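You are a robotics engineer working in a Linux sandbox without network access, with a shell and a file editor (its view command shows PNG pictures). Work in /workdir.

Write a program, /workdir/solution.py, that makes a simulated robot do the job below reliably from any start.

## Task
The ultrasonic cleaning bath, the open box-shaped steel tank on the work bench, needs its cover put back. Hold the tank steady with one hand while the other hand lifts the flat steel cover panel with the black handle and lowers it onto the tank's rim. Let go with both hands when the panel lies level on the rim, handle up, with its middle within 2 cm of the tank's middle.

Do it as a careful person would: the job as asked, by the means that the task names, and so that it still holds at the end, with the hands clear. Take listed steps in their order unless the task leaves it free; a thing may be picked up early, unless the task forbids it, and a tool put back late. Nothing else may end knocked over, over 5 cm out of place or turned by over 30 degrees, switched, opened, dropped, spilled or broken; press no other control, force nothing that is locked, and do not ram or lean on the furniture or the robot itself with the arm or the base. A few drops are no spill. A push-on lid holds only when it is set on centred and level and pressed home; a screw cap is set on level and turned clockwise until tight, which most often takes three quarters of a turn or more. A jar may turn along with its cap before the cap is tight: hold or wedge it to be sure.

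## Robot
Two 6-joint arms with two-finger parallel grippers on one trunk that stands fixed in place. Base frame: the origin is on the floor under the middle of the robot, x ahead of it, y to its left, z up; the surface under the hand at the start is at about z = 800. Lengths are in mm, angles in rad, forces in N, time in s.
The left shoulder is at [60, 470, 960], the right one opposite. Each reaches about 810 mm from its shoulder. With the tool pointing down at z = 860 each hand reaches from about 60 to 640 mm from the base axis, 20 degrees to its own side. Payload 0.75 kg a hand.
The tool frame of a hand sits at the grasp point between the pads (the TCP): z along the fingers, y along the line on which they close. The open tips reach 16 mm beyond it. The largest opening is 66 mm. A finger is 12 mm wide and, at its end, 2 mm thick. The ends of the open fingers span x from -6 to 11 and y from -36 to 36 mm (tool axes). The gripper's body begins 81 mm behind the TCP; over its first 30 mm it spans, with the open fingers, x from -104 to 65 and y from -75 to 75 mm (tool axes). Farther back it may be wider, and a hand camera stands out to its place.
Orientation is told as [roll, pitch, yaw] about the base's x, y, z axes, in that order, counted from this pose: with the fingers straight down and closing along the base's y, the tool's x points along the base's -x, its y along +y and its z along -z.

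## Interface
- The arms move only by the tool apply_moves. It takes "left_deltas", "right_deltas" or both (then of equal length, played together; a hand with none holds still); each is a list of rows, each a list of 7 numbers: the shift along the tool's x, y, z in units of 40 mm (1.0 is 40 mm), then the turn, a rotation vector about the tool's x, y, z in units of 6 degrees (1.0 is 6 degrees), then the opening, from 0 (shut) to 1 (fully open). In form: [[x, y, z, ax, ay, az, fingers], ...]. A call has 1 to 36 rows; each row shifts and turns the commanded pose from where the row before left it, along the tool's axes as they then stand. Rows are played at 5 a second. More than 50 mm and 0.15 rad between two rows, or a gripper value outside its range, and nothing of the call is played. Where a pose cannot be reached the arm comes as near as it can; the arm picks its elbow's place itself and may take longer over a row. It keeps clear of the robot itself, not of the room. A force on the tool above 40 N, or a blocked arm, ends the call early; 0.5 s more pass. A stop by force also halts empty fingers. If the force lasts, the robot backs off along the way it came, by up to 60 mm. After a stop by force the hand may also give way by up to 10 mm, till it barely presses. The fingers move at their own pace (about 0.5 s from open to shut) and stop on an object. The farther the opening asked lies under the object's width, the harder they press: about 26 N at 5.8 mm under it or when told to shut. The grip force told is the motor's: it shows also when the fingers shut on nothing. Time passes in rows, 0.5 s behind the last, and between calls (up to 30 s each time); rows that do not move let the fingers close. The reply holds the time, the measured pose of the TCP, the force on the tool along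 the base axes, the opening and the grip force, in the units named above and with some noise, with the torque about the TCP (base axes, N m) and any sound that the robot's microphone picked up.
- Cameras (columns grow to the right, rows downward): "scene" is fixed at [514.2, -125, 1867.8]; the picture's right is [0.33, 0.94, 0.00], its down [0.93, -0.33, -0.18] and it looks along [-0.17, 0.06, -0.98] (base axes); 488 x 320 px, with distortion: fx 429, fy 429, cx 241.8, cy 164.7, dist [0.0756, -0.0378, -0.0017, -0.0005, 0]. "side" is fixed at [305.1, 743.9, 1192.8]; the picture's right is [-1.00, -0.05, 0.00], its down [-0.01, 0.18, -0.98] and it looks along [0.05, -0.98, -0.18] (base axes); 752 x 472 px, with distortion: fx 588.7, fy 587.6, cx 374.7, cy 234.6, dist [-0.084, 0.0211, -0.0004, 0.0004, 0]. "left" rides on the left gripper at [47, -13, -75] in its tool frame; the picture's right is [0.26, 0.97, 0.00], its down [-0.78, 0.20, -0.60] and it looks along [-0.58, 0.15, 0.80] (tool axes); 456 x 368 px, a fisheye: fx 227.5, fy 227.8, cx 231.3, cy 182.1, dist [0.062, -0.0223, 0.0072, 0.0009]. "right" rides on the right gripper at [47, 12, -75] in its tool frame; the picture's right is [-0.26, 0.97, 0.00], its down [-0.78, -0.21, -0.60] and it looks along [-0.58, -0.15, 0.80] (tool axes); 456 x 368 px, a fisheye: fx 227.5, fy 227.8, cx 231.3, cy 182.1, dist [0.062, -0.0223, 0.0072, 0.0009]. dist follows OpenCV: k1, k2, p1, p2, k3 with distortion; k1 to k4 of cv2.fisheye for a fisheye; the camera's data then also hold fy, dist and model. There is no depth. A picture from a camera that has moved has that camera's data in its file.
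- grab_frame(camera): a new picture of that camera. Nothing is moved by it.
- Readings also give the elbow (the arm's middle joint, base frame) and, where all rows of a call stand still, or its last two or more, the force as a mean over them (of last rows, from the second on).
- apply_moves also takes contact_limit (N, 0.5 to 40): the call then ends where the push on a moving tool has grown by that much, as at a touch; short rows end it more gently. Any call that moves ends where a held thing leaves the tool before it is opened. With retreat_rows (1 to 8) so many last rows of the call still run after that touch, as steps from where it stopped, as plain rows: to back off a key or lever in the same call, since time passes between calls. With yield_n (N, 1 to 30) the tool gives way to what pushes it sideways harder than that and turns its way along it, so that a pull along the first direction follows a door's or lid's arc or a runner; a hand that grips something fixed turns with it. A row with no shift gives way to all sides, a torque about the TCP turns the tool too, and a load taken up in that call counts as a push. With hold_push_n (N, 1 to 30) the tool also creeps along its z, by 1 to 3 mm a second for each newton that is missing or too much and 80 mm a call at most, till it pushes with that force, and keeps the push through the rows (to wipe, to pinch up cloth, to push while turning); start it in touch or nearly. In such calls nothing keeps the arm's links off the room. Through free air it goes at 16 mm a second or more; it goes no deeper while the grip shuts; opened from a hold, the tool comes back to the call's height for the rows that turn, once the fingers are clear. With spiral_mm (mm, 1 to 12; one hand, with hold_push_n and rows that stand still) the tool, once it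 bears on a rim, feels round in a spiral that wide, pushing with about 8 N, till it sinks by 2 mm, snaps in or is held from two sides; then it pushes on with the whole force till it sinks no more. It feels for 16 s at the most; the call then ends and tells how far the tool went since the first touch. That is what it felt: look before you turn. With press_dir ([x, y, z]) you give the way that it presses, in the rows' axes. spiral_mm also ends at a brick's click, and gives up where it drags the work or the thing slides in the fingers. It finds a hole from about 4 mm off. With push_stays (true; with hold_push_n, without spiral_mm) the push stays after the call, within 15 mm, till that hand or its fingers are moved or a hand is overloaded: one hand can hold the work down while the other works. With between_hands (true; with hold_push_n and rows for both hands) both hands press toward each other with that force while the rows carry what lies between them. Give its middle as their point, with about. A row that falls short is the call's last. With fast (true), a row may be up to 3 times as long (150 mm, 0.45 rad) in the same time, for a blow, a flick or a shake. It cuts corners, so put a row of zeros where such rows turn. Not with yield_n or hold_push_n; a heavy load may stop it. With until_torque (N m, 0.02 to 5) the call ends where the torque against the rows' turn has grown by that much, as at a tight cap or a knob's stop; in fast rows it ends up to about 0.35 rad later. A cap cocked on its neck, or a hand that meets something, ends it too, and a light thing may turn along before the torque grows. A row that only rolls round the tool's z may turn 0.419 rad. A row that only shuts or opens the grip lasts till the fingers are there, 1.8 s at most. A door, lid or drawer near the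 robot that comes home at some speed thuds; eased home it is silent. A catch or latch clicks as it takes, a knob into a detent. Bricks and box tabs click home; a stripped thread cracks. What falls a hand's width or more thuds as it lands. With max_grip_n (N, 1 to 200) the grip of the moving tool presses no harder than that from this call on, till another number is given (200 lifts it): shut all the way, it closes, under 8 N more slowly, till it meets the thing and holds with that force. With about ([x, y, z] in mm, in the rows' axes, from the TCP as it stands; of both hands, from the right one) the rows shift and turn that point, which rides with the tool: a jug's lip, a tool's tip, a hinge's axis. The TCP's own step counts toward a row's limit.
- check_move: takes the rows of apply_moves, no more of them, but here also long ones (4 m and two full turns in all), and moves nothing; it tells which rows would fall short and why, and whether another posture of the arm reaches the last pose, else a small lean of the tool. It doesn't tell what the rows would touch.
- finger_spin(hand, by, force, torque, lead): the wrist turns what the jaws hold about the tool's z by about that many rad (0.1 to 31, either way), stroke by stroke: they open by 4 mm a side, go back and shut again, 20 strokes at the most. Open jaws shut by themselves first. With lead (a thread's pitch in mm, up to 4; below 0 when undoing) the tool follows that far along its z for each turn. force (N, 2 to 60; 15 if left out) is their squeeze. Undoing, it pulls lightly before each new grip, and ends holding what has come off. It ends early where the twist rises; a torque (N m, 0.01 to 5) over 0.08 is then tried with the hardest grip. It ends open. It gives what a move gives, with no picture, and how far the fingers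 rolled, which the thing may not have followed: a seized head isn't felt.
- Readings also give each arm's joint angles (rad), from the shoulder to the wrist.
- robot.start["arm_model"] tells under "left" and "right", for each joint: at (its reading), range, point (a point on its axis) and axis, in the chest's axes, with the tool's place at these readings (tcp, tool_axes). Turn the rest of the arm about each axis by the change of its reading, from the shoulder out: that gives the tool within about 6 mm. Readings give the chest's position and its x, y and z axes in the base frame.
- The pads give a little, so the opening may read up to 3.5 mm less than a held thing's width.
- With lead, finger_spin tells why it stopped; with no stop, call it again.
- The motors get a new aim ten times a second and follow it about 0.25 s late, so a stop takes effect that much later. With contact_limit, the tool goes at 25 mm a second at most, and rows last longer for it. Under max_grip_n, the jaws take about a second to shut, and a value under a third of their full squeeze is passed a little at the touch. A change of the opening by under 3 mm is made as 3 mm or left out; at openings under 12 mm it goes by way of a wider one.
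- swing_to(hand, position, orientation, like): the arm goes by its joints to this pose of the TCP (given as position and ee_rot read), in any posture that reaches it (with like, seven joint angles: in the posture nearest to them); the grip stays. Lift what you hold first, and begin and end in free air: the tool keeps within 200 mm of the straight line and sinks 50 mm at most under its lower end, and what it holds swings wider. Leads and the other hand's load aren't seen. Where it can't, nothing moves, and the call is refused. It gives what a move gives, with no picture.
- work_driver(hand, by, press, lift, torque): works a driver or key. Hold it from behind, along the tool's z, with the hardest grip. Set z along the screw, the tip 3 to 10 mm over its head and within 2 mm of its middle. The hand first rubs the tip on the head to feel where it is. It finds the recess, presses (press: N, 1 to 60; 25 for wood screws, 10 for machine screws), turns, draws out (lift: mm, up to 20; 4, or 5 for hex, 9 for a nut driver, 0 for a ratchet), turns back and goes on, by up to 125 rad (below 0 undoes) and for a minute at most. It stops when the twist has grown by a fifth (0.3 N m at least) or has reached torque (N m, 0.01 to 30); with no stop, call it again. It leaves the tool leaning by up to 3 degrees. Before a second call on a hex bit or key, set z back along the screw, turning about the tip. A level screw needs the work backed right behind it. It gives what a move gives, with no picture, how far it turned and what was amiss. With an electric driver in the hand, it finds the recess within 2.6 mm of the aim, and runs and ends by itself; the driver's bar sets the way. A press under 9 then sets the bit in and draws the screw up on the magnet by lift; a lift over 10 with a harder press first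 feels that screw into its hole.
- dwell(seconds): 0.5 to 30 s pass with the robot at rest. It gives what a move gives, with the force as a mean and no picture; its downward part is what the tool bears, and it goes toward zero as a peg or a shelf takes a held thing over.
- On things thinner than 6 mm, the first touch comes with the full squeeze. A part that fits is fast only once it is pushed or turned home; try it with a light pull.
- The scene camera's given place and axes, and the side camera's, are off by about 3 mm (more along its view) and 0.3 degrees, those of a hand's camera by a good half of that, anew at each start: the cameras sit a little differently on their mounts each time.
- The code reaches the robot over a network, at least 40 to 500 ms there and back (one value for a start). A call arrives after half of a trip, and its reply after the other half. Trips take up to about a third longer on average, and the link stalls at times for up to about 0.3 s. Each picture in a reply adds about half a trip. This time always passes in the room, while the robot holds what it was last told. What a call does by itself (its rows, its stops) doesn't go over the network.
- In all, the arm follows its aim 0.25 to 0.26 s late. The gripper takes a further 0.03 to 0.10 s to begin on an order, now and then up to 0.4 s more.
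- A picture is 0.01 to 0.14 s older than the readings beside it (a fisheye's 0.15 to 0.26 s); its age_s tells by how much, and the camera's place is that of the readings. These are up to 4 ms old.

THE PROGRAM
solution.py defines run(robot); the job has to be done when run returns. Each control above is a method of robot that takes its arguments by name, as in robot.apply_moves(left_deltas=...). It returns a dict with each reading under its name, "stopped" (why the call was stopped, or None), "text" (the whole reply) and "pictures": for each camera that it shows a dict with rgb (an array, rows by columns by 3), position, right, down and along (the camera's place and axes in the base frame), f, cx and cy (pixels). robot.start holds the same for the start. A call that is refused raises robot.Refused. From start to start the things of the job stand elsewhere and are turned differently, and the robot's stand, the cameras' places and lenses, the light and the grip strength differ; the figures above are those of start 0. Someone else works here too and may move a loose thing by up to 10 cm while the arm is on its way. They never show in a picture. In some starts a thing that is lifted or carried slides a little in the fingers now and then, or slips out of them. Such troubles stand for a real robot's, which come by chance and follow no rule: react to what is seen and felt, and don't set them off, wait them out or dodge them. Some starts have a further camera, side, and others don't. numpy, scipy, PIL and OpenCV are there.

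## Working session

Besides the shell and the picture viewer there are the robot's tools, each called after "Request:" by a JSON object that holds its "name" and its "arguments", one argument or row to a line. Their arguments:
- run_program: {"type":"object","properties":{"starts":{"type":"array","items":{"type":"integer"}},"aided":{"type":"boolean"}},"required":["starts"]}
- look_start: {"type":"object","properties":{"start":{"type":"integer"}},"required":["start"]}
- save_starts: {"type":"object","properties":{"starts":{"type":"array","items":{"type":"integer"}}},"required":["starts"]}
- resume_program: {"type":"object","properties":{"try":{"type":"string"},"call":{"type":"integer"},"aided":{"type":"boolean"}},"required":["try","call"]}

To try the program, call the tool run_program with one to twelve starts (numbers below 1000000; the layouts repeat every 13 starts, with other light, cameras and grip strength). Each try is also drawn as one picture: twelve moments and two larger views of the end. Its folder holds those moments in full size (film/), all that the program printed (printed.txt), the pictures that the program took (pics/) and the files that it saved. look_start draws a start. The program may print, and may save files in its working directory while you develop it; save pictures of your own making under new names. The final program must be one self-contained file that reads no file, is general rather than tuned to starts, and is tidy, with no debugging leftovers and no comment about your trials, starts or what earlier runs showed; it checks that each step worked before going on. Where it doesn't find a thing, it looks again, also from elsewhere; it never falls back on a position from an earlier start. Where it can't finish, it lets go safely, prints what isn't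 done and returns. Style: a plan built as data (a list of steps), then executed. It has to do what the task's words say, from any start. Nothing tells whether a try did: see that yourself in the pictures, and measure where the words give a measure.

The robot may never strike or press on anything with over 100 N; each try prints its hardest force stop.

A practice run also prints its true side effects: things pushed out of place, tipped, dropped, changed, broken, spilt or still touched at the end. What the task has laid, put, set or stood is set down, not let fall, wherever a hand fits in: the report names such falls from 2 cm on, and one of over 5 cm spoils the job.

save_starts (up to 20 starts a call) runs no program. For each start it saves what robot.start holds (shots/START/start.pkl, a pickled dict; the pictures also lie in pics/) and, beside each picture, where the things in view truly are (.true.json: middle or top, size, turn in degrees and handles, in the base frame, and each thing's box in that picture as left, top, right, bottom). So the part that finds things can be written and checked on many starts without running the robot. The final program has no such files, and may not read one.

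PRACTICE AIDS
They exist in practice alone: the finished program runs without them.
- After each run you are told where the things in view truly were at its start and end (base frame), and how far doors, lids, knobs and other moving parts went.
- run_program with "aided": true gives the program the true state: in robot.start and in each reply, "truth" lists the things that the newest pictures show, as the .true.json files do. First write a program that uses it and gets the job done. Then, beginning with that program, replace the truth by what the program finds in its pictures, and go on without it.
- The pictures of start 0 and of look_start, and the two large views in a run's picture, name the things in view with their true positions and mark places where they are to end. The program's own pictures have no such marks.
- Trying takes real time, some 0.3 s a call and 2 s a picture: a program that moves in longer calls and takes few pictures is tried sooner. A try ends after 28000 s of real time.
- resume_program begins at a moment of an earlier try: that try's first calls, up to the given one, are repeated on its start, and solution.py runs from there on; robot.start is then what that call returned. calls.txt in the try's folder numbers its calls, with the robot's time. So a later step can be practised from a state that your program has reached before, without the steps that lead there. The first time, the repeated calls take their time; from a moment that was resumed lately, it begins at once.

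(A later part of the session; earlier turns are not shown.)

```bash
cd /workdir && cat dev/p2_vision.py
```

```text
# ------------------------------------------------------------------ vision

@dataclass
class Outline:
    """Points on a thing's edges, with their directions and the normals of the faces that meet there."""
    points: np.ndarray
    tangents: np.ndarray
    faces: np.ndarray
    has_handle: bool

    def facing(self, eye):
        """The points that show from eye, given in the thing's frame, their directions, and which are the handle's."""
        shows = (np.einsum("nkj,nj->nk", self.faces, unit(eye - self.points)) > 0.03).any(axis=1)
        points, tangents = [self.points[shows]], [self.tangents[shows]]
        if self.has_handle:
            across = BAR_RADIUS * unit(np.cross(HANDLE_TANGENTS, HANDLE_POINTS - eye))
            points += [HANDLE_POINTS + across, HANDLE_POINTS - across]
            tangents += [HANDLE_TANGENTS, -HANDLE_TANGENTS]
        points = np.vstack(points)
        return points, np.vstack(tangents), np.arange(len(points)) >= shows.sum()


def spread_along(start, end, spacing):
    count = max(1, round(np.linalg.norm(end - start) / spacing))
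    return start + np.outer((np.arange(count) + 0.5) / count, end - start)


def outline_of(edges, spacing, has_handle=False):
    rows = [(point, unit(np.subtract(end, start)), normals) for start, end, normals in edges
            for point in spread_along(np.array(start), np.array(end), spacing)]
    return Outline(*(np.array(column, float) for column in zip(*rows)), has_handle)


def rectangle_edges(half, z, top, walls):
    corners = [np.array([sx * half[0], sy * half[1], z]) for sx, sy in ((1, 1), (-1, 1), (-1, -1), (1, -1))]
    for start, end in zip(corners, corners[1:] + corners[:1]):
        wall = unit(np.cross(end - start, UP))
        yield start, end, (top if top is not None else wall, wall if walls else top)


def tank_edges():
    yield from rectangle_edges(TANK_HALF, TANK_HEIGHT, UP, walls=True)
    yield from rectangle_edges(OPENING_HALF, TANK_HEIGHT, UP, walls=False)


def tank_side_edges():
    yield from rectangle_edges(TANK_HALF, TANK_FEET, None, walls=True)
    for sx, sy in itertools.product((-1, 1), repeat=2):
        x, y = (TANK_HALF - 1) * [sx, sy]
        yield (x, y, TANK_FEET), (x, y, TANK_HEIGHT), ((sx, 0, 0), (0, sy, 0))


HANDLE_PIECES = [spread_along(a, b, 5 if a[2] == b[2] else 2.2) for a, b in zip(HANDLE_LINE, HANDLE_LINE[1:])]
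HANDLE_POINTS = np.vstack(HANDLE_PIECES)
HANDLE_TANGENTS = np.repeat(unit(np.diff(HANDLE_LINE, axis=0)), [len(p) for p in HANDLE_PIECES], axis=0)
RIM = outline_of(tank_edges(), 10)
TANK = outline_of([*tank_edges(), *tank_side_edges()], 7)
LID = outline_of(rectangle_edges(LID_HALF, PLATE, UP, walls=False), 6, has_handle=True)


def lid_with_rim(lid, tank):
    """The outline of the cover as it lies on the tank, with as much of the rim as shows beside it."""
    under = lid.inverse() @ tank
    points = under.apply(RIM.points)
    beside = (np.abs(points[:, :2]) > LID_HALF + 6).any(axis=1)
    rim = points, RIM.tangents @ under.R.T, RIM.faces @ under.R.T
    own = LID.points, LID.tangents, LID.faces
    return Outline(*(np.concatenate([first, second[beside]]) for first, second in zip(own, rim)), has_handle=True)


@dataclass
class Sighting:
    pose: Pose
    shown: int = 0          # how many of the outline's points are in view
    match: float = 0.0      # the share of them that lie on an edge in the picture
    handle: float = 0.0     # the same share among the handle's points
    merit: float = -np.inf


def sample(image, pixels):
    pixels = np.asarray(pixels, np.float32)
    grid = pixels.reshape(len(pixels), -1, 2)
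    values = cv2.remap(image, grid, None, cv2.INTER_LINEAR, borderMode=cv2.BORDER_CONSTANT)
    return values.reshape(pixels.shape[:-1] + image.shape[2:])


def edge_field(tones, clear, faint):
    """Edge strength, from 0 to 1, times the cosine and sine of twice the edge's normal."""
    gx = cv2.Sobel(tones, cv2.CV_32F, 1, 0) / 8
    gy = cv2.Sobel(tones, cv2.CV_32F, 0, 1) / 8
    xx, yy, xy = (gx * gx).sum(2), (gy * gy).sum(2), (gx * gy).sum(2)
    return np.dstack([xx - yy, 2 * xy]) * (clear / (xx + yy + faint ** 2))[..., None]


def doubled(normals):
    x, y = normals[..., 0], normals[..., 1]
    return np.stack([x * x - y * y, 2 * x * y], axis=-1)


def distinct_best(pixels, scores, count):
    """Indices of the best trials, leaving out those that look like a better one."""
    chosen, left = [], np.argsort(-scores)[:1500]
    while len(left) and len(chosen) < count:
        chosen.append(left[0])
        left = left[np.median(np.linalg.norm(pixels[left] - pixels[left[0]], axis=2), axis=1) > 6]
    return chosen


class View:
    """One picture, with what the given solids hide masked out."""

    def __init__(self, picture, solids):
        self.picture = picture
        self.eye = np.asarray(picture["position"], float)
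        self.axes = np.array([picture[k] for k in ("right", "down", "along")], float)
        logs = np.log(cv2.GaussianBlur(picture["rgb"].astype(np.float32), (0, 0), 0.7) + 12)
        self.light = logs.mean(axis=2)
        self.warmth = logs[..., 0] - logs[..., 2]
        self.greenness = logs[..., 1] - self.light
        self.tones = np.dstack([self.light, 1.2 * self.warmth])
        self.matt = cv2.morphologyEx(self.light, cv2.MORPH_OPEN, np.ones((7 if picture.get("model") == "fisheye" else 1,) * 2))
        self.clear = self._unhidden(solids)

    def behind(self, *solids):
        """The same view with these solids masked out as well."""
        view = copy.copy(self)
        view.clear = self.clear * self._unhidden(solids)
        return view

    def project(self, points):
        camera = self.picture
        x, y, z = np.moveaxis((points - self.eye) @ self.axes.T, -1, 0)
        k = camera.get("dist", np.zeros(5))
        if camera.get("model") == "fisheye":
            radius = np.hypot(x, y) + 1e-9
            angle = np.minimum(np.arctan2(radius, z), 1.7)
            square = angle * angle
            scale = angle * (1 + square * (k[0] + square * (k[1] + square * (k[2] + square * k[3])))) / radius
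            u, v = x * scale, y * scale
        else:
            x, y = x / np.maximum(z, 1), y / np.maximum(z, 1)
            square = np.minimum(x * x + y * y, 1.2)
            scale = 1 + square * (k[0] + square * (k[1] + square * k[4]))
            u = x * scale + 2 * k[2] * x * y + k[3] * (square + 2 * x * x)
            v = y * scale + 2 * k[3] * x * y + k[2] * (square + 2 * y * y)
        return np.stack([camera["cx"] + camera["f"] * u, camera["cy"] + camera.get("fy", camera["f"]) * v], axis=-1)

    def scale(self, points):
        """Pixels per mm at the points."""
        return self.picture["f"] / np.linalg.norm(points - self.eye, axis=-1)

    def _unhidden(self, solids):
        hidden = np.zeros(self.light.shape, np.uint8)
        for solid in solids:
            points = with_midpoints(solid)
            points = points[unit(points - self.eye) @ self.axes[2] > 0.15]
            if len(points) >= 3:
                pixels = np.clip(self.project(points), -3000, 3000).astype(np.int32)
                cv2.fillConvexPoly(hidden, cv2.convexHull(pixels), 1)
        if self.picture.get("model") == "fisheye":
            rows, columns = np.indices(hidden.shape)
            hidden[np.hypot(columns - self.picture["cx"], rows - self.picture["cy"]) > 1.06 * self.picture["f"]] = 1
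        hidden[[0, -1], :] = hidden[:, [0, -1]] = 1
        return 1 - cv2.dilate(hidden, np.ones((7, 7), np.uint8)).astype(np.float32)

    def search(self, outline, z, region, count=4):
        """Likely level poses of a thing that stands at height z within region (x0, x1, y0, y1)."""
        cell, reach = 3.0, 54
        xs = np.arange(region[0] - reach * cell, region[1] + reach * cell, cell)
        ys = np.arange(region[2] - reach * cell, region[3] + reach * cell, cell)

        def from_above(image, height):
            return sample(image, self.project(np.dstack([*np.meshgrid(xs, ys), np.full((len(ys), len(xs)), height)])))

        def response(image, points, weights):
            kernel = np.zeros((2 * reach + 1,) * 2, np.float32)
            columns, rows = np.round(points[:, :2] / cell).astype(int).T + reach
            np.add.at(kernel, (rows, columns), weights / len(points))
            return cv2.filter2D(image, -1, kernel, borderType=cv2.BORDER_CONSTANT)

        top = z + outline.points[0, 2]
        field = edge_field(from_above(self.tones, top), (from_above(self.clear, top) > 0.99).astype(np.float32), 0.04)
        field = cv2.GaussianBlur(field, (0, 0), 1.0)
        if outline.has_handle:
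            dark = cv2.morphologyEx(from_above(self.light, z + BAR_HEIGHT), cv2.MORPH_BLACKHAT, np.ones((7, 7)))
            dark = np.minimum(dark / 0.6, 1) * from_above(self.clear, z + BAR_HEIGHT)
            dark = cv2.GaussianBlur(dark, (0, 0), 1.0)
        best, best_yaw = np.full(field.shape[:2], -1.0), np.zeros(field.shape[:2])
        for yaw in np.arange(0, 180, 3) * DEG:
            R = turn(UP, yaw)
            normals = doubled(np.cross(outline.tangents, UP) @ R.T)
            score = sum(response(field[..., i], outline.points @ R.T, normals[:, i]) for i in range(2))
            if outline.has_handle:
                score += 0.4 * response(dark, HANDLE_POINTS @ R.T, 1.0)
            best_yaw[score > best] = yaw
            best = np.maximum(best, score)
        best, best_yaw = best[reach:-reach, reach:-reach], best_yaw[reach:-reach, reach:-reach]
        poses = []
        for _ in range(count):
            row, column = np.unravel_index(best.argmax(), best.shape)
            poses.append(level_pose(xs[column + reach], ys[row + reach], z, best_yaw[row, column]))
            best[max(row - 4, 0):row + 5, max(column - 4, 0):column + 5] = -1
        return poses

    def fit(self, outline, guess, doubt, frame=None):
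        """The pose near guess that lays the outline on the picture's edges.

        doubt holds how far the guess may be off: three shifts along the frame's axes and three turns about them.
        """
        doubt = np.asarray(doubt, float)
        frame = frame or guess
        edges = edge_field(self.tones, self.clear, 0.03)
        busy = cv2.GaussianBlur(np.linalg.norm(edges, axis=2), (0, 0), 1.5)

        def moved(errors, points):
            errors = np.atleast_2d(errors) * doubt
            turns = Rotation.from_rotvec(errors[:, 3:] @ frame.R.T).as_matrix()
            return (points - frame.p) @ turns.transpose(0, 2, 1) + frame.apply(errors[:, :3])[:, None]

        def pose_of(error):
            return Pose(moved(error, guess.p[None])[0, 0], turn(frame.R @ (error * doubt)[3:], 1) @ guess.R)

        def traced(error):
            points, tangents, on_handle = outline.facing(pose_of(error).inverse().apply(self.eye))
            points, tangents = guess.apply(points), tangents @ guess.R.T
            pixels = self.project(moved(error, points)[0])
            along = unit(self.project(moved(error, points + tangents)[0]) - pixels)
            broadside = 1 - (tangents * unit(points - self.eye)).sum(axis=1) ** 2
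            return points, pixels, along[:, ::-1] * [1, -1], on_handle, np.where(on_handle, broadside, 1)

        def roughness(pixels, normals, on_handle):
            """How much shows just within the cover's edge, where its face is plain."""
            within = sum(sample(busy, pixels + depth * normals) for depth in (5, 10)) / 2
            return within * ~on_handle * outline.has_handle

        def likely_errors():
            points, _, normals, on_handle, worth = (values[::2] for values in traced(np.zeros(6)))
            field, matt = cv2.GaussianBlur(edges, (0, 0), 3.0), cv2.GaussianBlur(self.matt, (0, 0), 2.0)
            outward = normals * np.maximum(1.5 * self.scale(points), 2)[:, None]
            random = np.random.default_rng(0)
            errors = 1.2 * random.normal(size=(12000, 6))
            for scatter in (0.5, 0.3, 0.15, 0.07):
                pixels = self.project(moved(errors, points))
                along_edges = (sample(field, pixels) * doubled(normals)).sum(axis=2)
                contrast = np.tanh((sample(matt, pixels + outward) - sample(matt, pixels - outward)) / 0.7)
                fitness = np.where(on_handle, 0.6 * contrast * sample(self.clear, pixels),
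                                   along_edges - 0.5 * roughness(pixels, normals, on_handle))
                leaders = errors[distinct_best(pixels, fitness @ worth - 0.05 * (errors ** 2).sum(axis=1), 24)]
                around = leaders[:, None] + scatter * random.normal(size=(len(leaders), 200, 6))
                errors = np.vstack([leaders, around.reshape(-1, 6)])
            return leaders[:16]

        def refined(error):
            for reach in (7, 5, 3, 2, 2):
                trace = traced(error)
                shown = sample(self.clear, trace[1]) > 0.99
                if shown.sum() < 12:
                    return Sighting(guess)
                points, pixels, normals, on_handle, worth = (values[shown] for values in trace)
                stride = np.clip(0.7 * self.scale(points) * on_handle, 1, 3)[:, None]
                offsets, strength = self._nearest_edges(pixels, normals * stride, on_handle, reach)
                nudged = self.project(moved(error + 0.01 * np.eye(6), points))
                slopes = ((nudged - pixels) * normals / stride).sum(axis=2).T / 0.01
                step = np.zeros(6)
                for _ in range(4):
                    misfit = offsets - slopes @ step
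                    weights = (0.3 + 0.5 * on_handle) * worth * strength / (1 + (misfit / (0.3 * reach)) ** 2) ** 2
                    information = slopes.T @ (slopes * weights[:, None]) + np.eye(6)
                    step = np.linalg.solve(information, slopes.T @ (weights * offsets) - error)
                error = error + step
            on_edge = worth * (np.abs(misfit) < 1.2) * (strength > 0.3)
            handle = on_edge[on_handle].sum() / max(worth[on_handle].sum(), 4)
            merit = (strength * on_edge - roughness(pixels, normals, on_handle)).sum() + 30 * handle - 0.5 * error @ error
            return Sighting(pose_of(error), len(points), on_edge.sum() / worth.sum(), handle, merit)

        return max(map(refined, [np.zeros(6), *likely_errors()]), key=lambda sighting: sighting.merit)

    def clutter(self, near):
        """A function that tells how surely points are seen against something other than bare bench."""
        xs, ys = np.meshgrid(np.arange(STAND_FRONT + 40, 600, 10), np.arange(-300, 300, 10) + near.p[1])
        pixels = self.project(np.dstack([xs, ys, np.full(xs.shape, BENCH_Z)]))
        colours = np.dstack([self.light, self.warmth, self.greenness])
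        bench = np.median(sample(colours, pixels)[sample(self.clear, pixels) > 0.99], axis=0)
        light, warmth, greenness = np.moveaxis(colours - bench, -1, 0)
        odd = (light < -1.0) | (warmth > 0.35) | (np.abs(greenness) > 0.12) | ((warmth < -0.3) & (light < -0.3))
        odd = cv2.morphologyEx((odd * self.clear).astype(np.float32), cv2.MORPH_OPEN, np.ones((3, 3)))
        odd = cv2.GaussianBlur(cv2.dilate(odd, np.ones((7, 7))), (0, 0), 3)

        def at(points):
            pixels = self.project(points)
            in_view = sample(np.ones_like(odd), pixels)
            return sample(odd, pixels) + 0.25 * (1 - in_view)

        return at

    def _nearest_edges(self, pixels, normals, on_handle, reach):
        """For each point, the offset along its normal to the most fitting edge, and that edge's strength.

        The handle's edges count only where they lead from dark to light.
        """
        offsets = np.arange(-reach - 1.5, reach + 2, 0.5)
        across = pixels[:, None] + offsets[:, None] * normals[:, None]
        along = normals[:, None, ::-1] * [1, -1]
        profile = sum(sample(self.tones, across + shift * along) for shift in (-1.5, 0, 1.5)) / 3
        slope = np.linalg.norm(profile[:, 4:] - profile[:, :-4], axis=2) / 2
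        profile = sample(self.matt, across)
        slope[on_handle] = np.maximum(profile[:, 4:] - profile[:, :-4] - 0.1, 0)[on_handle] / 4
        left, middle, right = slope[:, :-2], slope[:, 1:-1], slope[:, 2:]
        offsets = offsets[3:-3]
        strength = middle ** 2 / (middle ** 2 + 0.025 ** 2) * (middle >= left) * (middle >= right)
        strength *= sample(self.clear, across[:, 3:-3])
        choice = (strength * middle ** 0.3 * np.exp(-0.5 * (offsets / reach) ** 2)).argmax(axis=1)
        pick = np.arange(len(pixels)), choice
        bend = left[pick] - 2 * middle[pick] + right[pick]
        fine = 0.25 * (left[pick] - right[pick]) / np.minimum(bend, -1e-6)
        return offsets[choice] + np.clip(fine, -0.25, 0.25), strength[pick]
```

```bash
cd /workdir && cat dev/p3_plan.py dev/p4_motion.py
```

```text
# ------------------------------------------------------- choosing the grip

ARM_SPAN = 605.0        # shoulder to wrist, with the elbow straight
EASY_SPAN = 562.0       # beyond this the elbow's friction swamps the force reading
LONGEST_SPAN = 590.0
CARRY_Z = RIM_Z + 65
HOVER = 28.0
OFF_BAR = 25.0          # how far back the fingers are clear of the handle
NARROW_GAP = 14.0
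STAND = box((-250, STAND_FRONT + 40), (-620, 620), (BENCH_Z - 20, STAND_TOP))
LID_SOLID = box(LID_HALF[:1] * [-1, 1], LID_HALF[1:] * [-1, 1], (0, BAR_HEIGHT))
PALM_POINTS = np.unique(np.vstack([with_midpoints(part) for part in palm_parts("right")]), axis=0)

Posture = namedtuple("Posture", "span bend forearm_roll hand_roll forearm")
Route = namedtuple("Route", "cost grip lid seat")


def roll_along(start, end, axis):
    """The angle from start to end about axis, kept continuous back from the last pose of a route."""
    angles = np.arctan2((np.cross(start, end) * axis).sum(-1), (start * end).sum(-1))
    return np.unwrap(angles[..., ::-1])[..., ::-1]


def posture(shoulder, positions, rotations):
    """How the arm stands along routes of tool poses."""
    across, along = rotations[..., 1], rotations[..., 2]
    reach = positions - WRIST * along - shoulder
    span = np.linalg.norm(reach, axis=-1)
    heading = np.arctan2(reach[..., 1], reach[..., 0])
    slope = np.arcsin(reach[..., 2] / span) - np.arccos(np.minimum(span / ARM_SPAN, 1))
    forearm = np.stack([np.cos(slope) * np.cos(heading), np.cos(slope) * np.sin(heading), np.sin(slope)], axis=-1)
    elbow_axis = np.stack([-np.sin(heading), np.cos(heading), 0 * heading], axis=-1)
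    wrist_axis = unit(np.cross(forearm, along))
    bend = np.arccos(np.clip((forearm * along).sum(-1), -1, 1))
    return Posture(span, bend, roll_along(elbow_axis, wrist_axis, forearm), roll_along(wrist_axis, across, along), forearm)


class Grip:
    """The hand on the handle: leaning along the bar, rolled about it, and set off from its middle.

    The fingertips go down to just above the plate, so that the bar can slide far before it is lost.
    A rolled hand stays short of that where it would pinch the handle's bend, which twists the cover.
    """

    def __init__(self, lean, roll, offset):
        self.lean, self.roll, self.offset = lean, roll, offset
        # Both in the cover's frame. The bar's y is the line of closing, its z the way off it.
        self.bar = Pose(np.array([offset, 0, BAR_HEIGHT]), turn([1, 0, 0], roll))
        self.retreat = self.bar.R[:, 2]
        tool = self.bar @ Pose(np.zeros(3), turn([0, 1, 0], -lean) @ FINGERS_DOWN)
        lowest = tool.apply(np.vstack(finger_parts(NARROW_GAP)))[:, 2].min()
        over_plate = (PLATE + 1 - lowest) / self.retreat[2]
        x, _, z = tool.inverse().apply(HANDLE_LINE[1])
        off_bend = 5 + np.interp(z, (-45, TIP), (32, 11)) - x if abs(roll) > 10 * DEG else -np.inf
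        self.shortness = max(off_bend - over_plate, 0)
        self.tool = tool.shifted((over_plate + self.shortness) * self.retreat)

    def backed(self, lid, distance):
        """The tool's pose that far back from the grip."""
        return lid @ self.tool.shifted(distance * self.retreat)

    def gap(self, distance):
        """The widest useful opening at which, that far back, the lower finger still clears the plate."""
        return min(NARROW_GAP + 2 * distance / np.tan(max(abs(self.roll), 0.3)), 56.0)


GRIPS = [grip for grip in itertools.starmap(Grip, itertools.product(
             np.arange(4, 59, 3) * DEG, np.arange(-42, 19, 3) * DEG, (0, -6, -12, -18)))
         if grip.shortness < 7 and grip.tool.apply(PALM_POINTS)[:, 2].min() > PLATE + 4]


def seat_on(tank, shoulder):
    """The cover's pose on the rim, with its x pointing away from the shoulder."""
    away = (tank.p - shoulder) @ tank.R[:, 0] > 0
    return level_pose(*tank.p[:2], RIM_Z, tank.yaw + (0 if away else np.pi))


def bearing(shoulder, pose):
    """The pose's yaw, unwrapped about the arm's heading towards it."""
    heading = np.arctan2(*(pose.p - shoulder)[1::-1])
    return heading + wrap(pose.yaw - heading)


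def lift_path(lid, tank):
    """The cover's poses from where it lies up to carrying height, drawing away from the tank's wall."""
    if on_rim(lid):
        aside = -30 * lid.R[:, 0]
    else:
        edge = lid.apply(LID.points)
        room = distance_to_tank(tank, edge)
        nearest = tank.inverse().apply(edge[room.argmin()])[:2]
        wall = np.argmax(np.abs(nearest) - TANK_HALF)
        aside = tank.R[:, wall] * np.sign(nearest[wall]) * max(0, 45 - room.min())
    return [lid.shifted(HOVER * UP), lid.shifted(aside + 55 * UP),
            level_pose(*(lid.p + aside)[:2], CARRY_Z, lid.yaw)]


def carry_path(start, end, shoulder):
    """The cover's poses at carrying height from above start to above end."""
    first, last = bearing(shoulder, start), bearing(shoulder, end)
    return [level_pose(*(start.p + share * (end.p - start.p))[:2], CARRY_Z, first + share * (last - first))
            for share in np.linspace(0, 1, 11)[1:]]


def just_before(seat, shoulder):
    return seat.shifted(-35 * unit(seat.p - shoulder))


def choose_route(lid, tank, shoulder, clutter):
    """The cheapest grip that clears the surroundings, with the cover's poses at both ends of its way.

    Where no such grip reaches the tank's middle, the way ends on the rim short of it;
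    there the hand is free to take a grip that does.
    """
    in_lid, turns = np.array([g.tool.p for g in GRIPS]), np.array([g.tool.R for g in GRIPS])
    retreats = np.array([g.retreat for g in GRIPS])
    awkwardness = np.array([(g.lean / (45 * DEG)) ** 4 + (g.roll / (30 * DEG)) ** 2 + (g.offset / 12) ** 2
                            + (g.shortness / 5) ** 2 for g in GRIPS])

    def tools(poses, back=0.0):
        positions = np.stack([pose.apply(in_lid + back * retreats) for pose in poses], axis=1)
        return positions, np.stack([pose.R @ turns for pose in poses], axis=1)

    def short_of(values, least, scale):
        return (np.maximum(least - values, 0).reshape(len(GRIPS), -1).max(axis=1) / scale) ** 2

    def strain(poses):
        arm = posture(shoulder, *tools(poses))
        return (short_of(-arm.span, -EASY_SPAN, 9) + short_of(arm.span, 190, 10)
                + short_of(arm.bend, 0.45, 0.1) + short_of(-arm.bend, -1.85, 0.08)
                + short_of(-abs(arm.forearm_roll), -2.5, 0.06) + short_of(-abs(arm.hand_roll), -2.6, 0.05))

    def crowding(pose, back, room):
        positions, rotations = tools([pose], back)
        wrist = positions - WRIST * rotations[..., 2]
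        bones = wrist - posture(shoulder, positions, rotations).forearm * np.array([[40], [90], [140]])
        forearm = (bones[:, :, None] + box(*[(-25, 25)] * 3)).reshape(len(GRIPS), -1, 3)
        points = np.concatenate([PALM_POINTS @ rotations[:, 0].transpose(0, 2, 1) + positions, forearm], axis=1)
        over_stand = np.hypot(np.maximum(points[..., 0] - STAND_FRONT, 0), np.maximum(points[..., 2] - STAND_TOP, 0))
        beyond_lid = (np.abs(pose.inverse().apply(points)[..., :2]) > LID_HALF - 10).any(axis=-1)
        among_things = clutter(points) * beyond_lid * (points[..., 2] < RIM_Z + 20)
        return (short_of(over_stand, 30, 6) + short_of(distance_to_tank(tank, points), room, 5)
                + 60 * among_things.max(axis=1) ** 2)

    middle = seat_on(tank, shoulder)
    routes = []
    for start in (lid, lid @ level_pose(0, 0, 0, np.pi)):
        low, over, high = lift_path(start, tank)
        rising = [start.shifted(-10 * UP), low, over, high.shifted((over.p - high.p) / 2), high]
        at_start = awkwardness if on_rim(lid) else awkwardness + crowding(start, 0, 24) + crowding(over, OFF_BAR, 35)
        for shortfall, penalty in ((0, 0), (40, 7), (75, 9))[:1 if on_rim(lid) else None]:
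            seat = middle.shifted(-shortfall * middle.R[:, 0])
            way = [*rising, *carry_path(high, just_before(seat, shoulder), shoulder), seat.shifted(HOVER * UP)]
            cost = at_start + strain(way) + penalty
            routes.append(Route(cost.min(), GRIPS[cost.argmin()], start, seat))
    return min(routes, key=lambda route: route.cost)


# ------------------------------------------------------------------ motion

ROWS_PER_CALL = 32
SAG = 7.0
FREE_Z = 1110.0


def subdivided(start, aims, pace):
    """Poses from start through the aims, at most pace apart."""
    track = []
    for aim in aims:
        change = rotvec(aim.R @ start.R.T)
        count = int(np.ceil(max(np.linalg.norm(aim.p - start.p), 250 * np.linalg.norm(change), 1e-6) / pace))
        track += [Pose(start.p + share * (aim.p - start.p), turn(change, share) @ start.R)
                  for share in np.arange(1, count + 1) / count]
        start = aim
    return track


class Arm:
    """One arm: its readings, what it was last told, and its way back out from among things."""

    def __init__(self, rig, name):
        self.rig, self.name = rig, name
        self.shoulder = np.add(rig.reading["chest position"], rig.reading["arm_model"][name]["point"][1])
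        self.command = self.pose
        self.wanted_gap = FULL_GAP
        self.way_out = []

    @property
    def pose(self):
        return tool_pose(self.rig.reading, self.name)

    @property
    def gap(self):
        return self.rig.reading[f"{self.name}_finger_gap"]

    @property
    def squeeze(self):
        return self.rig.reading[f"{self.name}_grasp_force"]

    def span(self, pose):
        return np.linalg.norm(pose.apply([0, 0, -WRIST]) - self.shoulder)

    def drawn_in(self, pose, span):
        """The pose, shifted level towards the shoulder as far as this span demands."""
        reach = pose.apply([0, 0, -WRIST]) - self.shoulder
        excess = np.linalg.norm(reach[:2]) - np.sqrt(max(span ** 2 - reach[2] ** 2, 0))
        return pose.shifted(-max(excess, 0) * unit(reach * [1, 1, 0]))

    def aloft(self, pose):
        """The pose, raised into free air and within easy reach."""
        return self.drawn_in(pose.shifted(max(FREE_Z - pose.p[2], 0) * UP), 510)

    def solids(self, camera):
        """The parts of the arm that can hide something from that camera."""
        parts = finger_parts(self.gap) + palm_parts(self.name)[:1 if camera == self.name else None]
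        solids = [self.pose.apply(part) for part in parts]
        if camera != self.name:
            elbow = np.array(self.rig.reading[f"{self.name}_elbow"])
            solids += [rod(self.pose.apply([0, 0, -WRIST]), elbow, 32), rod(elbow, self.shoulder, 32)]
        return solids

    def order(self, control, **arguments):
        """Calls a control that moves this arm; raises Trouble unless it ran to its end."""
        stopped = self.rig.call(control, **arguments)
        if stopped:
            self.command = self.pose
            raise Trouble(f"the {self.name} arm stopped ({stopped})")

    def play(self, track, rest, **options):
        """Plays the poses as rows, then rests for so many rows."""
        opening = float(np.clip(self.wanted_gap / FULL_GAP, 0, 1))
        rows = []
        for pose in track + [track[-1] if track else self.command] * rest:
            step = self.command.inverse() @ pose
            rows.append([*(step.p / 40).tolist(), *(rotvec(step.R) / (6 * DEG)).tolist(), opening])
            self.command = pose
        self.order("apply_moves", **{f"{self.name}_deltas": rows}, **options)

    def follow(self, aims, pace):
        track = subdivided(self.command, [self.drawn_in(aim, LONGEST_SPAN) for aim in aims], pace)
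        while track:
            part, track = track[:ROWS_PER_CALL], track[ROWS_PER_CALL:]
            self.play(part, rest=0 if track else 1)

    def travel(self, path, pace=28):
        """Moves through the poses, allowing only for the arm's sag."""
        self.follow([pose.shifted(SAG * UP) for pose in path], pace)

    def miss(self, target):
        """How far the measured pose is from target, a turn counting as it would 120 mm away."""
        return max(np.linalg.norm(target.p - self.pose.p), 120 * np.linalg.norm(rotvec(target.R @ self.pose.R.T)))

    def steer(self, target, tolerance=2.0, pace=10, rounds=4):
        """Brings the measured pose to target, making up for the soft joints."""
        for _ in range(rounds):
            if self.miss(target) < tolerance:
                return
            lag = np.clip(self.command.p - self.pose.p, -20, (20, 20, 50))
            self.follow([Pose(target.p + lag, target.R @ self.pose.R.T @ self.command.R)], pace)

    def start_rising(self):
        """Winds the shoulder up against its friction until the tool begins to rise."""
        start = self.pose
        reach = (start.p - self.shoulder) * [1, 1, 0]
        R = turn(unit(np.cross(reach, UP)), 5 / np.linalg.norm(reach))
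        for _ in range(14):
            self.follow([Pose(self.shoulder + R @ (self.command.p - self.shoulder), R @ self.command.R)], pace=10)
            if self.pose.p[2] > start.p[2] + 2.5:
                return
        raise Trouble(f"the {self.name} hand does not come up")

    def swing(self, pose, like=None):
        """Goes to the pose by the joints; unless told otherwise, with the elbow up and the wrist bent down."""
        if like is None:
            arm = posture(self.shoulder, pose.p[None], pose.R[None])
            heading = np.arctan2(arm.forearm[0, 1], arm.forearm[0, 0])
            like = (heading, 0, 0, 1.6, arm.forearm_roll[0], arm.bend[0], arm.hand_roll[0])
        angles = Rotation.from_matrix(pose.R @ FINGERS_DOWN).as_euler("xyz")
        self.command = pose
        self.order("swing_to", hand=self.name, position=pose.p.tolist(), orientation=angles.tolist(),
                   like=[float(angle) for angle in like])

    def set_gap(self, gap, rest=4, **options):
        self.wanted_gap = gap
        self.play([], rest, **options)

    def back_out(self):
        while self.way_out:
            self.steer(self.way_out.pop(0), tolerance=8, pace=12, rounds=2)


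class Rig:
    """The robot, with its newest readings."""

    def __init__(self, robot):
        self.robot = robot
        self.reading = dict(robot.start)
        self.left, self.right = Arm(self, "left"), Arm(self, "right")

    def call(self, control, **arguments):
        """Calls a control; returns why it did not run to its end, or None."""
        try:
            reply = getattr(self.robot, control)(**arguments)
        except self.robot.Refused as refusal:
            return f"refused: {refusal}"
        self.reading.update(reply)
        return reply["stopped"] or ("out of reach" if "out of reach" in reply["text"] else None)

    def look(self, camera):
        picture = self.robot.grab_frame(camera=camera)["pictures"][camera]
        return View(picture, self.left.solids(camera) + self.right.solids(camera))
```

```bash
cd /workdir && cat dev/p5_steps.py; cat dev/debug.py
```

```text
# ----------------------------------------------------------------- finding

WORK_AREA = (230, 680, -560, 420)
LEFT_PARKED = Pose(np.array([280.0, 380, 1130]), turn(UP, -0.4) @ FINGERS_DOWN)
RIGHT_PARKED = Pose(np.array([200.0, -520, 1150]), FINGERS_DOWN)
LOOKOUTS = [("scene", RIGHT_PARKED), ("scene", RIGHT_PARKED),
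            ("right", Pose(np.array([280.0, -330, 1120]), FINGERS_DOWN)),
            ("right", Pose(np.array([300.0, -120, 1150]), turn(UP, 0.5) @ FINGERS_DOWN))]

# How far a guess may be off: three shifts and three turns.
SCENE_DOUBT = (6, 6, 3, 0.005, 0.005, 0.05)
LANDING_DOUBT = (12, 12, 4, 0.02, 0.02, 0.06)
FIRST_DOUBT = (10, 10, 9, 0.06, 0.06, 0.06)
NEXT_DOUBT = (5, 5, 4, 0.03, 0.03, 0.03)
SLIDE_DOUBT = (3, 1, 4, 0.08, 0.08, 0.03)

Find = namedtuple("Find", "pose camera view")


def flex_frame(arm):
    """The frame about which the hand truly stands turned from its reading."""
    return Pose(arm.pose.apply([0, 0, -WRIST / 2]), np.eye(3))


def levelled(pose, pivot, z):
    """Where a thing that lies level at height z is, if a camera that is turned about pivot shows it at pose."""
    R = turn(unit(np.cross(pose.R[:, 2], UP)), pose.tilt)
    return level_pose(*(pivot + R @ (pose.p - pivot))[:2], z, Pose(pose.p, R @ pose.R).yaw)


def is_sure(outline, seen):
    return seen.shown >= 60 and (seen.match > 0.45 and seen.handle > 0.85 if outline.has_handle else seen.match > 0.8)


def search(rig, outline, places):
    """Looks for a thing from one lookout after another. A place is a height and the solids that may hide it there."""
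    for camera, lookout in LOOKOUTS:
        if rig.right.miss(lookout) > 20:
            rig.right.travel([lookout], pace=35)
        whole = rig.look(camera)
        finds = []
        for z, solids in places:
            view = whole.behind(*solids)
            for guess in view.search(outline, z, WORK_AREA):
                frame, doubt = (guess, SCENE_DOUBT) if camera == "scene" else (flex_frame(rig.right), FIRST_DOUBT)
                seen = view.fit(outline, guess, doubt, frame)
                if is_sure(outline, seen):
                    finds.append((seen.merit, Find(levelled(seen.pose, frame.p, z), camera, view)))
        if finds:
            return max(finds, key=lambda pair: pair[0])[1]
    raise Trouble("it is not in sight")


def confirm_place(rig, outline, find, solids=()):
    """Makes sure that what the scene camera found has not been moved since."""
    if find.camera != "scene":
        return
    view = rig.look("scene").behind(*solids)
    there, *rivals = (view.fit(outline, guess, SCENE_DOUBT)
                      for guess in [find.pose, *view.search(outline, find.pose.p[2], WORK_AREA, count=2)])
    outdone = any(is_sure(outline, rival) and rival.match > there.match + 0.15 for rival in rivals)
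    if there.shown >= 40 and (outdone or np.linalg.norm((there.pose.p - find.pose.p)[:2]) > 9):
        raise Trouble("it has been moved")


def see_from_hand(arm, outline, guess, doubt, least_handle=0.55, frame=None):
    """The thing's pose in the frame of that arm's readings."""
    for _ in range(2):
        seen = arm.rig.look(arm.name).fit(outline, guess, doubt, frame or flex_frame(arm))
        if seen.match > 0.5 and seen.handle > least_handle if outline.has_handle else seen.match > 0.65:
            return seen.pose
        doubt = 1.5 * np.array(doubt)
    raise Trouble("the hand's camera does not show it where it should be")


# ------------------------------------------------------------------- steps

HOLD_POSTURE = (0.5, -0.3, 0, 2.7, -0.4, -0.7, 0.3)
HOLD_FORCE = 8.0
SEAT_TOLERANCE = 13.0
ATTEMPTS = 8


@dataclass
class Job:
    rig: Rig
    tank: Find = None
    lid: Find = None
    route: Route = None
    at_handle: bool = False
    source: Pose = None     # where the cover is taken up, as the right arm reads it
    seat: Pose = None       # where it is to be set down, likewise
    in_hand: Pose = None    # its pose in the right tool's frame


def holds_tank(job):
    left = job.rig.left
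    return left.wanted_gap < FULL_GAP and left.squeeze > 2.5


def holds_cover(job):
    right = job.rig.right
    return right.wanted_gap == 0 and 3.5 < right.gap < 13


def cover_offset(job):
    return np.linalg.norm((job.lid.pose.p - job.tank.pose.p)[:2])


def tank_is_covered(job):
    return job.lid is not None and on_rim(job.lid.pose)


def cover_is_seated(job):
    return (tank_is_covered(job) and cover_offset(job) < SEAT_TOLERANCE
            and abs(wrap(job.lid.pose.yaw - job.tank.pose.yaw, np.pi)) < 10 * DEG)


def lands_short(job):
    return np.linalg.norm((job.route.seat.p - job.tank.pose.p)[:2]) > SEAT_TOLERANCE


def find_tank(job):
    if job.tank is None:
        job.rig.left.travel([LEFT_PARKED], pace=35)
    job.tank = search(job.rig, RIM, [(BENCH_Z, [])])


def corner_hold(tank):
    """The left tool's pose astride the corner nearest to it, and the way in, both in the tank's frame."""
    signs = np.sign(tank.R[:, :2].T @ [-1, 1, 0])
    inward = unit(np.append(-signs, 0))
    R = turn(UP, np.arctan2(inward[1], inward[0])) @ turn([0, 1, 0], -80 * DEG) @ FINGERS_DOWN
    return Pose(np.append(signs * TANK_HALF, TANK_HEIGHT - 45) + 4 * inward, R), inward


def hold_tank(job):
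    left, tank = job.rig.left, job.tank.pose
    hold, inward = corner_hold(tank)
    above, before = tank @ hold.shifted(-60 * inward + 130 * UP), tank @ hold.shifted(-55 * inward)
    left.swing(above, HOLD_POSTURE)
    if not tank_is_covered(job):
        confirm_place(job.rig, RIM, job.tank)
    left.way_out = [above]
    left.travel([before], pace=20)
    seen = see_from_hand(left, TANK, tank, FIRST_DOUBT)
    left.way_out.insert(0, seen @ hold.shifted(-50 * inward))
    left.steer(seen @ hold.shifted(-20 * inward), tolerance=3)
    seen = see_from_hand(left, TANK, seen, NEXT_DOUBT)
    left.steer(seen @ hold, pace=6)
    left.set_gap(26, rest=8, max_grip_n=HOLD_FORCE)
    if not holds_tank(job):
        raise Trouble("the fingers did not meet its corner")
    if not tank_is_covered(job):
        find_tank(job)


def keep_hold(job):
    left = job.rig.left
    if not holds_tank(job):
        left.set_gap(20, rest=8, max_grip_n=HOLD_FORCE)
    if not holds_tank(job):
        raise Trouble("the left hand has lost the tank")


def find_cover(job):
    job.lid = search(job.rig, LID, [(BENCH_Z, [tank_corners(job.tank.pose)]), (RIM_Z, [])])


def reach_cover(job):
    """Chooses the grip and brings the open hand over the handle."""
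    right, tank, lid = job.rig.right, job.tank.pose, job.lid.pose
    clutter = job.lid.view.behind(STAND, tank_corners(tank), lid.apply(LID_SOLID)).clutter(lid)
    job.route = choose_route(lid, tank, right.shoulder, clutter)
    if job.route.cost > 80:
        raise Trouble("there is no safe grip on it")
    over = job.route.grip.backed(lift_path(job.route.lid, tank)[1], OFF_BAR)
    hiding = [] if on_rim(lid) else [tank_corners(tank)]
    right.swing(right.aloft(over))
    confirm_place(job.rig, LID, job.lid, hiding)
    right.wanted_gap = job.route.grip.gap(OFF_BAR)
    right.travel([over], pace=20)
    confirm_place(job.rig, LID, job.lid, hiding)
    right.way_out = [] if on_rim(lid) else [over]


def straddle_handle(job):
    """Lets the fingers down on both sides of the bar, by the hand's camera."""
    right, (_, grip, lid, seat) = job.rig.right, job.route
    outline = lid_with_rim(lid, job.tank.pose) if on_rim(lid) else LID
    seen = see_from_hand(right, outline, lid, FIRST_DOUBT, least_handle=0.2)
    right.steer(grip.backed(seen.shifted(8 * UP), OFF_BAR), tolerance=3)
    seen = see_from_hand(right, outline, seen, NEXT_DOUBT)
    right.wanted_gap = grip.gap(7)
    right.steer(grip.backed(seen, OFF_BAR), tolerance=3, pace=6)
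    job.at_handle = True
    right.steer(grip.backed(seen, 9), pace=6)
    job.source = see_from_hand(right, outline, seen, NEXT_DOUBT)
    job.seat = job.source @ lid.inverse() @ seat if on_rim(lid) else seat
    right.steer(grip.backed(job.source, 7), pace=4, rounds=2)
    right.set_gap(NARROW_GAP, rest=3)
    right.steer(grip.backed(job.source, 0), pace=4, rounds=2)
    if right.miss(grip.backed(job.source, 0)) > 8:
        raise Trouble("they did not get there")


def grip_handle(job):
    right = job.rig.right
    keep_hold(job)
    right.set_gap(0)
    job.in_hand = right.pose.inverse() @ job.source
    if not holds_cover(job):
        raise Trouble("the fingers missed it")


def carried(job):
    """The cover's pose as the right arm reads it."""
    return job.rig.right.pose @ job.in_hand


def tool_for(job, lid):
    return lid @ job.in_hand.inverse()


def check_carried(job, most_slide=np.inf):
    """Makes sure that both hands still hold, and sees how the cover sits in the fingers."""
    right, grip = job.rig.right, job.route.grip
    if not holds_cover(job):
        raise Trouble("it slipped out of the fingers")
    keep_hold(job)
    try:
        seen = see_from_hand(right, LID, carried(job), SLIDE_DOUBT, least_handle=0.4, frame=carried(job) @ grip.bar)
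        job.in_hand = right.pose.inverse() @ seen
    except Trouble:
        print("The cover is still in the fingers, but their camera does not show how it sits.")
    if (job.in_hand.inverse().p - grip.tool.p) @ grip.retreat > most_slide:
        raise Trouble("it has slid towards the fingertips")


def lift_cover(job):
    right = job.rig.right
    right.start_rising()
    right.steer(tool_for(job, job.source.shifted(HOVER * UP)), tolerance=6, pace=8, rounds=3)
    check_carried(job, most_slide=np.inf if on_rim(job.source) else 8)


def raise_cover(job):
    right = job.rig.right
    _, over, high = lift_path(job.source, job.tank.pose)
    right.way_out = []
    right.steer(tool_for(job, over), tolerance=8, pace=16, rounds=1)
    right.steer(tool_for(job, high), tolerance=8, pace=24, rounds=2)
    check_carried(job, most_slide=11)
    right.steer(tool_for(job, high), tolerance=8, rounds=2)
    if right.miss(tool_for(job, high)) > 15:
        raise Trouble("it did not come up high enough")


def carry_to(job, place):
    right = job.rig.right
    path = carry_path(carried(job), place, right.shoulder)
    right.travel([tool_for(job, pose.shifted(6 * UP)) for pose in path], pace=28)


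def carry_cover(job):
    carry_to(job, just_before(job.seat, job.rig.right.shoulder))
    check_carried(job)


def centre_cover(job):
    right, hover = job.rig.right, job.seat.shifted(HOVER * UP)
    for _ in range(3):
        right.steer(tool_for(job, hover), tolerance=3)
        check_carried(job)
        if right.miss(tool_for(job, hover)) < 5:
            return
    if right.miss(tool_for(job, hover)) > 15:
        raise Trouble("it did not get there")


def lower_cover(job):
    """Lowers the cover until it is borne and the hand sinks no further, then takes the push off."""
    right = job.rig.right
    right.follow([right.pose.shifted(-5 * UP)], pace=5)
    heights = [np.inf, np.inf, right.pose.p[2]]
    while heights[-3] - heights[-1] > 3 or right.command.p[2] > heights[-1] - 9:
        if len(heights) > 20:
            raise Trouble("it met nothing below")
        right.follow([right.command.shifted(-5 * UP)], pace=6)
        heights.append(right.pose.p[2])
    right.follow([right.pose], pace=5)


def nudge_cover(job):
    """Slides the cover the last bit, as far as the scene camera shows it beside the hand to lie off its seat."""
    right, seat = job.rig.right, job.route.seat
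    for _ in range(3):
        seen = job.rig.look("scene").fit(LID, seat, LANDING_DOUBT)
        shift, twist = (seat.p - seen.pose.p) * [1, 1, 0], wrap(seat.yaw - seen.pose.yaw)
        if not is_sure(LID, seen) or np.linalg.norm(shift) < 6 and abs(twist) < 3 * DEG:
            return
        keep_hold(job)
        lid = carried(job)
        right.steer(tool_for(job, Pose(lid.p + shift, turn(UP, twist) @ lid.R)), pace=4, rounds=3)
        lower_cover(job)


def leave_handle(job):
    """Opens, and draws the fingers off the bar along their slant, opening wider as they clear the plate."""
    right, grip = job.rig.right, job.route.grip
    right.set_gap(max(right.wanted_gap, NARROW_GAP + 2))
    start = right.pose
    retreat = start.R @ grip.tool.R.T @ grip.retreat
    right.start_rising()
    for distance in (10, 20, 34):
        right.wanted_gap = max(right.wanted_gap, grip.gap((right.pose.p[2] - start.p[2]) / retreat[2]))
        right.steer(start.shifted(distance * retreat + UP), tolerance=3.5, pace=5)
    job.at_handle = False


def withdraw_right(job):
    right = job.rig.right
    if job.at_handle:
        leave_handle(job)
    right.back_out()
    if right.miss(RIGHT_PARKED) > 20:
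        right.steer(right.aloft(right.pose), tolerance=15, pace=18, rounds=2)
        right.swing(RIGHT_PARKED)
    if right.wanted_gap < FULL_GAP:
        right.set_gap(FULL_GAP)


def check_cover(job):
    find_cover(job)
    if not on_rim(job.lid.pose):
        raise Trouble("it lies on the bench")
    if not cover_is_seated(job):
        raise Trouble(f"it lies askew, {cover_offset(job):.0f} mm off the tank's middle")


def check_result(job):
    find_cover(job)
    if not tank_is_covered(job) or cover_offset(job) > SEAT_TOLERANCE + 4:
        raise Trouble("it has shifted")


def withdraw_left(job):
    left = job.rig.left
    if left.wanted_gap < FULL_GAP:
        left.set_gap(FULL_GAP, rest=6)
    left.back_out()


def put_cover_down(job):
    """Sets the cover on the rim if that will bear it, or else back where it was taken up."""
    right, lid = job.rig.right, carried(job)
    over_rim = job.seat.inverse() @ lid
    if (abs(over_rim.p[:2]) > (85, 25)).any() or abs(over_rim.yaw) > 20 * DEG:
        low, over, high = lift_path(job.source, job.tank.pose)
        if not on_rim(job.source):
            if np.linalg.norm((lid.p - high.p)[:2]) > 50:
                carry_to(job, high)
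            if carried(job).p[2] > over.p[2]:
                right.travel([tool_for(job, over)], pace=24)
            right.way_out = [job.route.grip.backed(over, OFF_BAR)]
        right.steer(tool_for(job, low), tolerance=5)
    lower_cover(job)


# -------------------------------------------------------------------- plan

Step = namedtuple("Step", "aim action skip_if", defaults=[lambda job: False])

PLAN = [
    Step("find the tank", find_tank, skip_if=lambda job: holds_tank(job) or tank_is_covered(job)),
    Step("take hold of the tank", hold_tank, skip_if=holds_tank),
    Step("find the cover", find_cover),
    Step("reach over the cover", reach_cover, skip_if=cover_is_seated),
    Step("bring the fingers astride the handle", straddle_handle, skip_if=cover_is_seated),
    Step("grip the handle", grip_handle, skip_if=cover_is_seated),
    Step("lift the cover", lift_cover, skip_if=cover_is_seated),
    Step("raise the cover above the rim", raise_cover, skip_if=tank_is_covered),
    Step("carry the cover to the tank", carry_cover, skip_if=tank_is_covered),
    Step("bring the cover over its seat", centre_cover, skip_if=cover_is_seated),
    Step("lower the cover onto the rim", lower_cover, skip_if=cover_is_seated),
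    Step("nudge the cover onto its seat", nudge_cover, skip_if=lambda job: cover_is_seated(job) or lands_short(job)),
    Step("let go of the cover", withdraw_right),
    Step("confirm that the cover is seated", check_cover),
    Step("let go of the tank", withdraw_left),
    Step("confirm that the cover has stayed seated", check_result),
]

RECOVERY = [
    Step("put the cover down", put_cover_down, skip_if=lambda job: not holds_cover(job)),
    Step("take the right hand away", withdraw_right),
    Step("take the left hand away", withdraw_left, skip_if=holds_tank),
]

GIVING_UP = [
    Step("let go of the tank", withdraw_left),
]


def execute(steps, job):
    """Does the steps in order; returns the one that failed, or None."""
    for step in steps:
        try:
            if not step.skip_if(job):
                step.action(job)
        except Trouble as trouble:
            print(f"Could not {step.aim}: {trouble}.")
            return step
    return None


def run(robot):
    job = Job(Rig(robot))
    for _ in range(ATTEMPTS):
        failed = execute(PLAN, job)
        if failed is None:
            print(f"Done: the cover lies on the rim, {cover_offset(job):.0f} mm from the tank's middle.")
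            return
        if not any(execute(RECOVERY, job) is None for _ in range(3)):
            break
    execute(GIVING_UP, job)
    print("Not done:", "; ".join(step.aim for step in PLAN[PLAN.index(failed):]) + ".")

# ---- development wrapper
import pickle, traceback, builtins
_OUT = open('trace.txt', 'w', buffering=1)
def print(*a):
    builtins.print(*a, file=_OUT)
    if not str(a[0]).startswith((' ', 'STEP')): builtins.print(*a)
np.set_printoptions(precision=1, suppress=True, linewidth=200)
_LOG = []
_STEP = ['']
def _true(things, name):
    for t in things or []:
        if t['name'] == name: return t
def _fmt(t):
    return 'none' if t is None else f"{t['centre']} y{t['yaw']:.0f} t{t['tilt']} z{t['foot_top_z'][0]:.0f}"
_call, _look, _fit, _run, _choose = Rig.call, Rig.look, View.fit, run, choose_route
def call(self, control, **a):
    r = _call(self, control, **a)
    for line in self.reading['text'].splitlines():
        if 'out of reach' in line or 'sound' in line or 'heard' in line: print('  !!', line[:200])
    for arm in (self.left, self.right):
        if f'{arm.name}_deltas' in a or a.get('hand') == arm.name:
            R = self.reading; n = arm.name; F = np.array(R[n+'_wrist_force'])
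            print(f"  {_STEP[0][:10]:10s} {n[0]} t{R['time']:.0f} n{len(a.get(n+'_deltas',[]))} p{arm.pose.p} lag{arm.command.p-arm.pose.p} {rotvec(arm.command.R@arm.pose.R.T)/DEG} F{F} |{np.linalg.norm(F):.0f}| sp{arm.span(arm.pose):.0f} g{arm.gap}/{arm.squeeze} L{self.left.gap}/{self.left.squeeze}", r or '')
            if _STEP[0] in TRUTH_STEPS and 'truth' in self.robot.start:
                th = self.robot.grab_frame(camera='scene').get('truth')
                print('        TRUE lid', _fmt(_true(th, 'bath lid')), ' tank', _fmt(_true(th, 'ultrasonic bath')), ' T', R[n+'_wrist_torque'], 'q', R[n+'_joint angles'])
    return r
class _Spy:
    def __init__(s, robot): s._r = robot; s.frame = None
    def __getattr__(s, k): return getattr(s._r, k)
    def grab_frame(s, camera): s.frame = s._r.grab_frame(camera=camera); return s.frame
def look(self, camera):
    v = _look(self, camera); th = self.robot.frame.get('truth')
    v.entry = dict(tag=_STEP[0], cam=camera, pic=v.picture, truth=th, hiding=[], fits=[], read={k: x for k, x in self.reading.items() if k not in ('pictures', 'truth', 'text')})
    _LOG.append(v.entry)
    if th: print(f'    look {len(_LOG)-1} {camera} TRUE lid', _fmt(_true(th, 'bath lid')), ' tank', _fmt(_true(th, 'ultrasonic bath')))
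    return v
def fit(self, outline, guess, doubt, frame=None):
    s = _fit(self, outline, guess, doubt, frame)
    name = 'LID' if outline.has_handle else 'RIM' if outline is RIM else 'TANK'
    self.entry['fits'].append(dict(outline=name, guess=(guess.p, guess.R), pose=(s.pose.p, s.pose.R), match=s.match, shown=s.shown, handle=s.handle, merit=s.merit, doubt=doubt))
    if self.entry['cam'] != 'scene' or s.match > 0.8 or s.handle > 0.8 or (len(self.entry['fits']) == 1 and not _STEP[0].startswith(('find', 'check'))):
        print(f"    fit {len(_LOG)-1} {self.entry['cam']} {name} p{s.pose.p} y{s.pose.yaw/DEG:.1f} up{s.pose.R[:2,2]/DEG} d{s.pose.p-guess.p} m{s.match:.2f} n{s.shown} h{s.handle:.2f} M{s.merit:.0f}")
    return s
def choose_route(*a):
    r = _choose(*a); g = r.grip
    print(f'    grip cost {r.cost:.1f} lean {g.lean/DEG:.0f} roll {g.roll/DEG:.0f} off {g.offset} short {g.shortness:.1f} yaw {r.lid.yaw/DEG:.0f} seat {r.seat.p}'); return r
Rig.call, Rig.look, View.fit = call, look, fit
def _named(f):
    def g(job):
        _STEP[0] = f.__name__; print('STEP', f.__name__); _JOB[:] = [job]; f(job)
        if f.__name__ == 'carry_cover' and 'hover' in TRUTH_STEPS: _STEP[0] = 'hover'; job.rig.look('scene'); job.rig.look('left')
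        if f.__name__ in ('nudge_cover', 'lower_cover', 'centre_cover', 'carry_cover', 'raise_cover', 'lift_cover', 'grip_handle'):
            l = carried(job); print('  AT', f.__name__, l.p, f'{l.yaw/DEG:.1f}', l.R[:2, 2]/DEG, 'seat', job.seat.p, f'{job.seat.yaw/DEG:.1f}', 'SLIDE', *(lambda D: (D.p, rotvec(D.R)/DEG))((job.route.grip.tool.inverse() @ job.route.grip.bar).inverse() @ job.in_hand @ job.route.grip.bar))
    g.__name__ = f.__name__; g.__doc__ = f.__doc__
    return g
_JOB = []
def run(robot):
    for L in (PLAN, RECOVERY, GIVING_UP):
        for i, s in enumerate(L): L[i] = s._replace(action=_named(s.action))
    try: _run(_Spy(robot))
    except Exception: print(traceback.format_exc())
    pickle.dump(_LOG, open('log.pkl', 'wb'))
```

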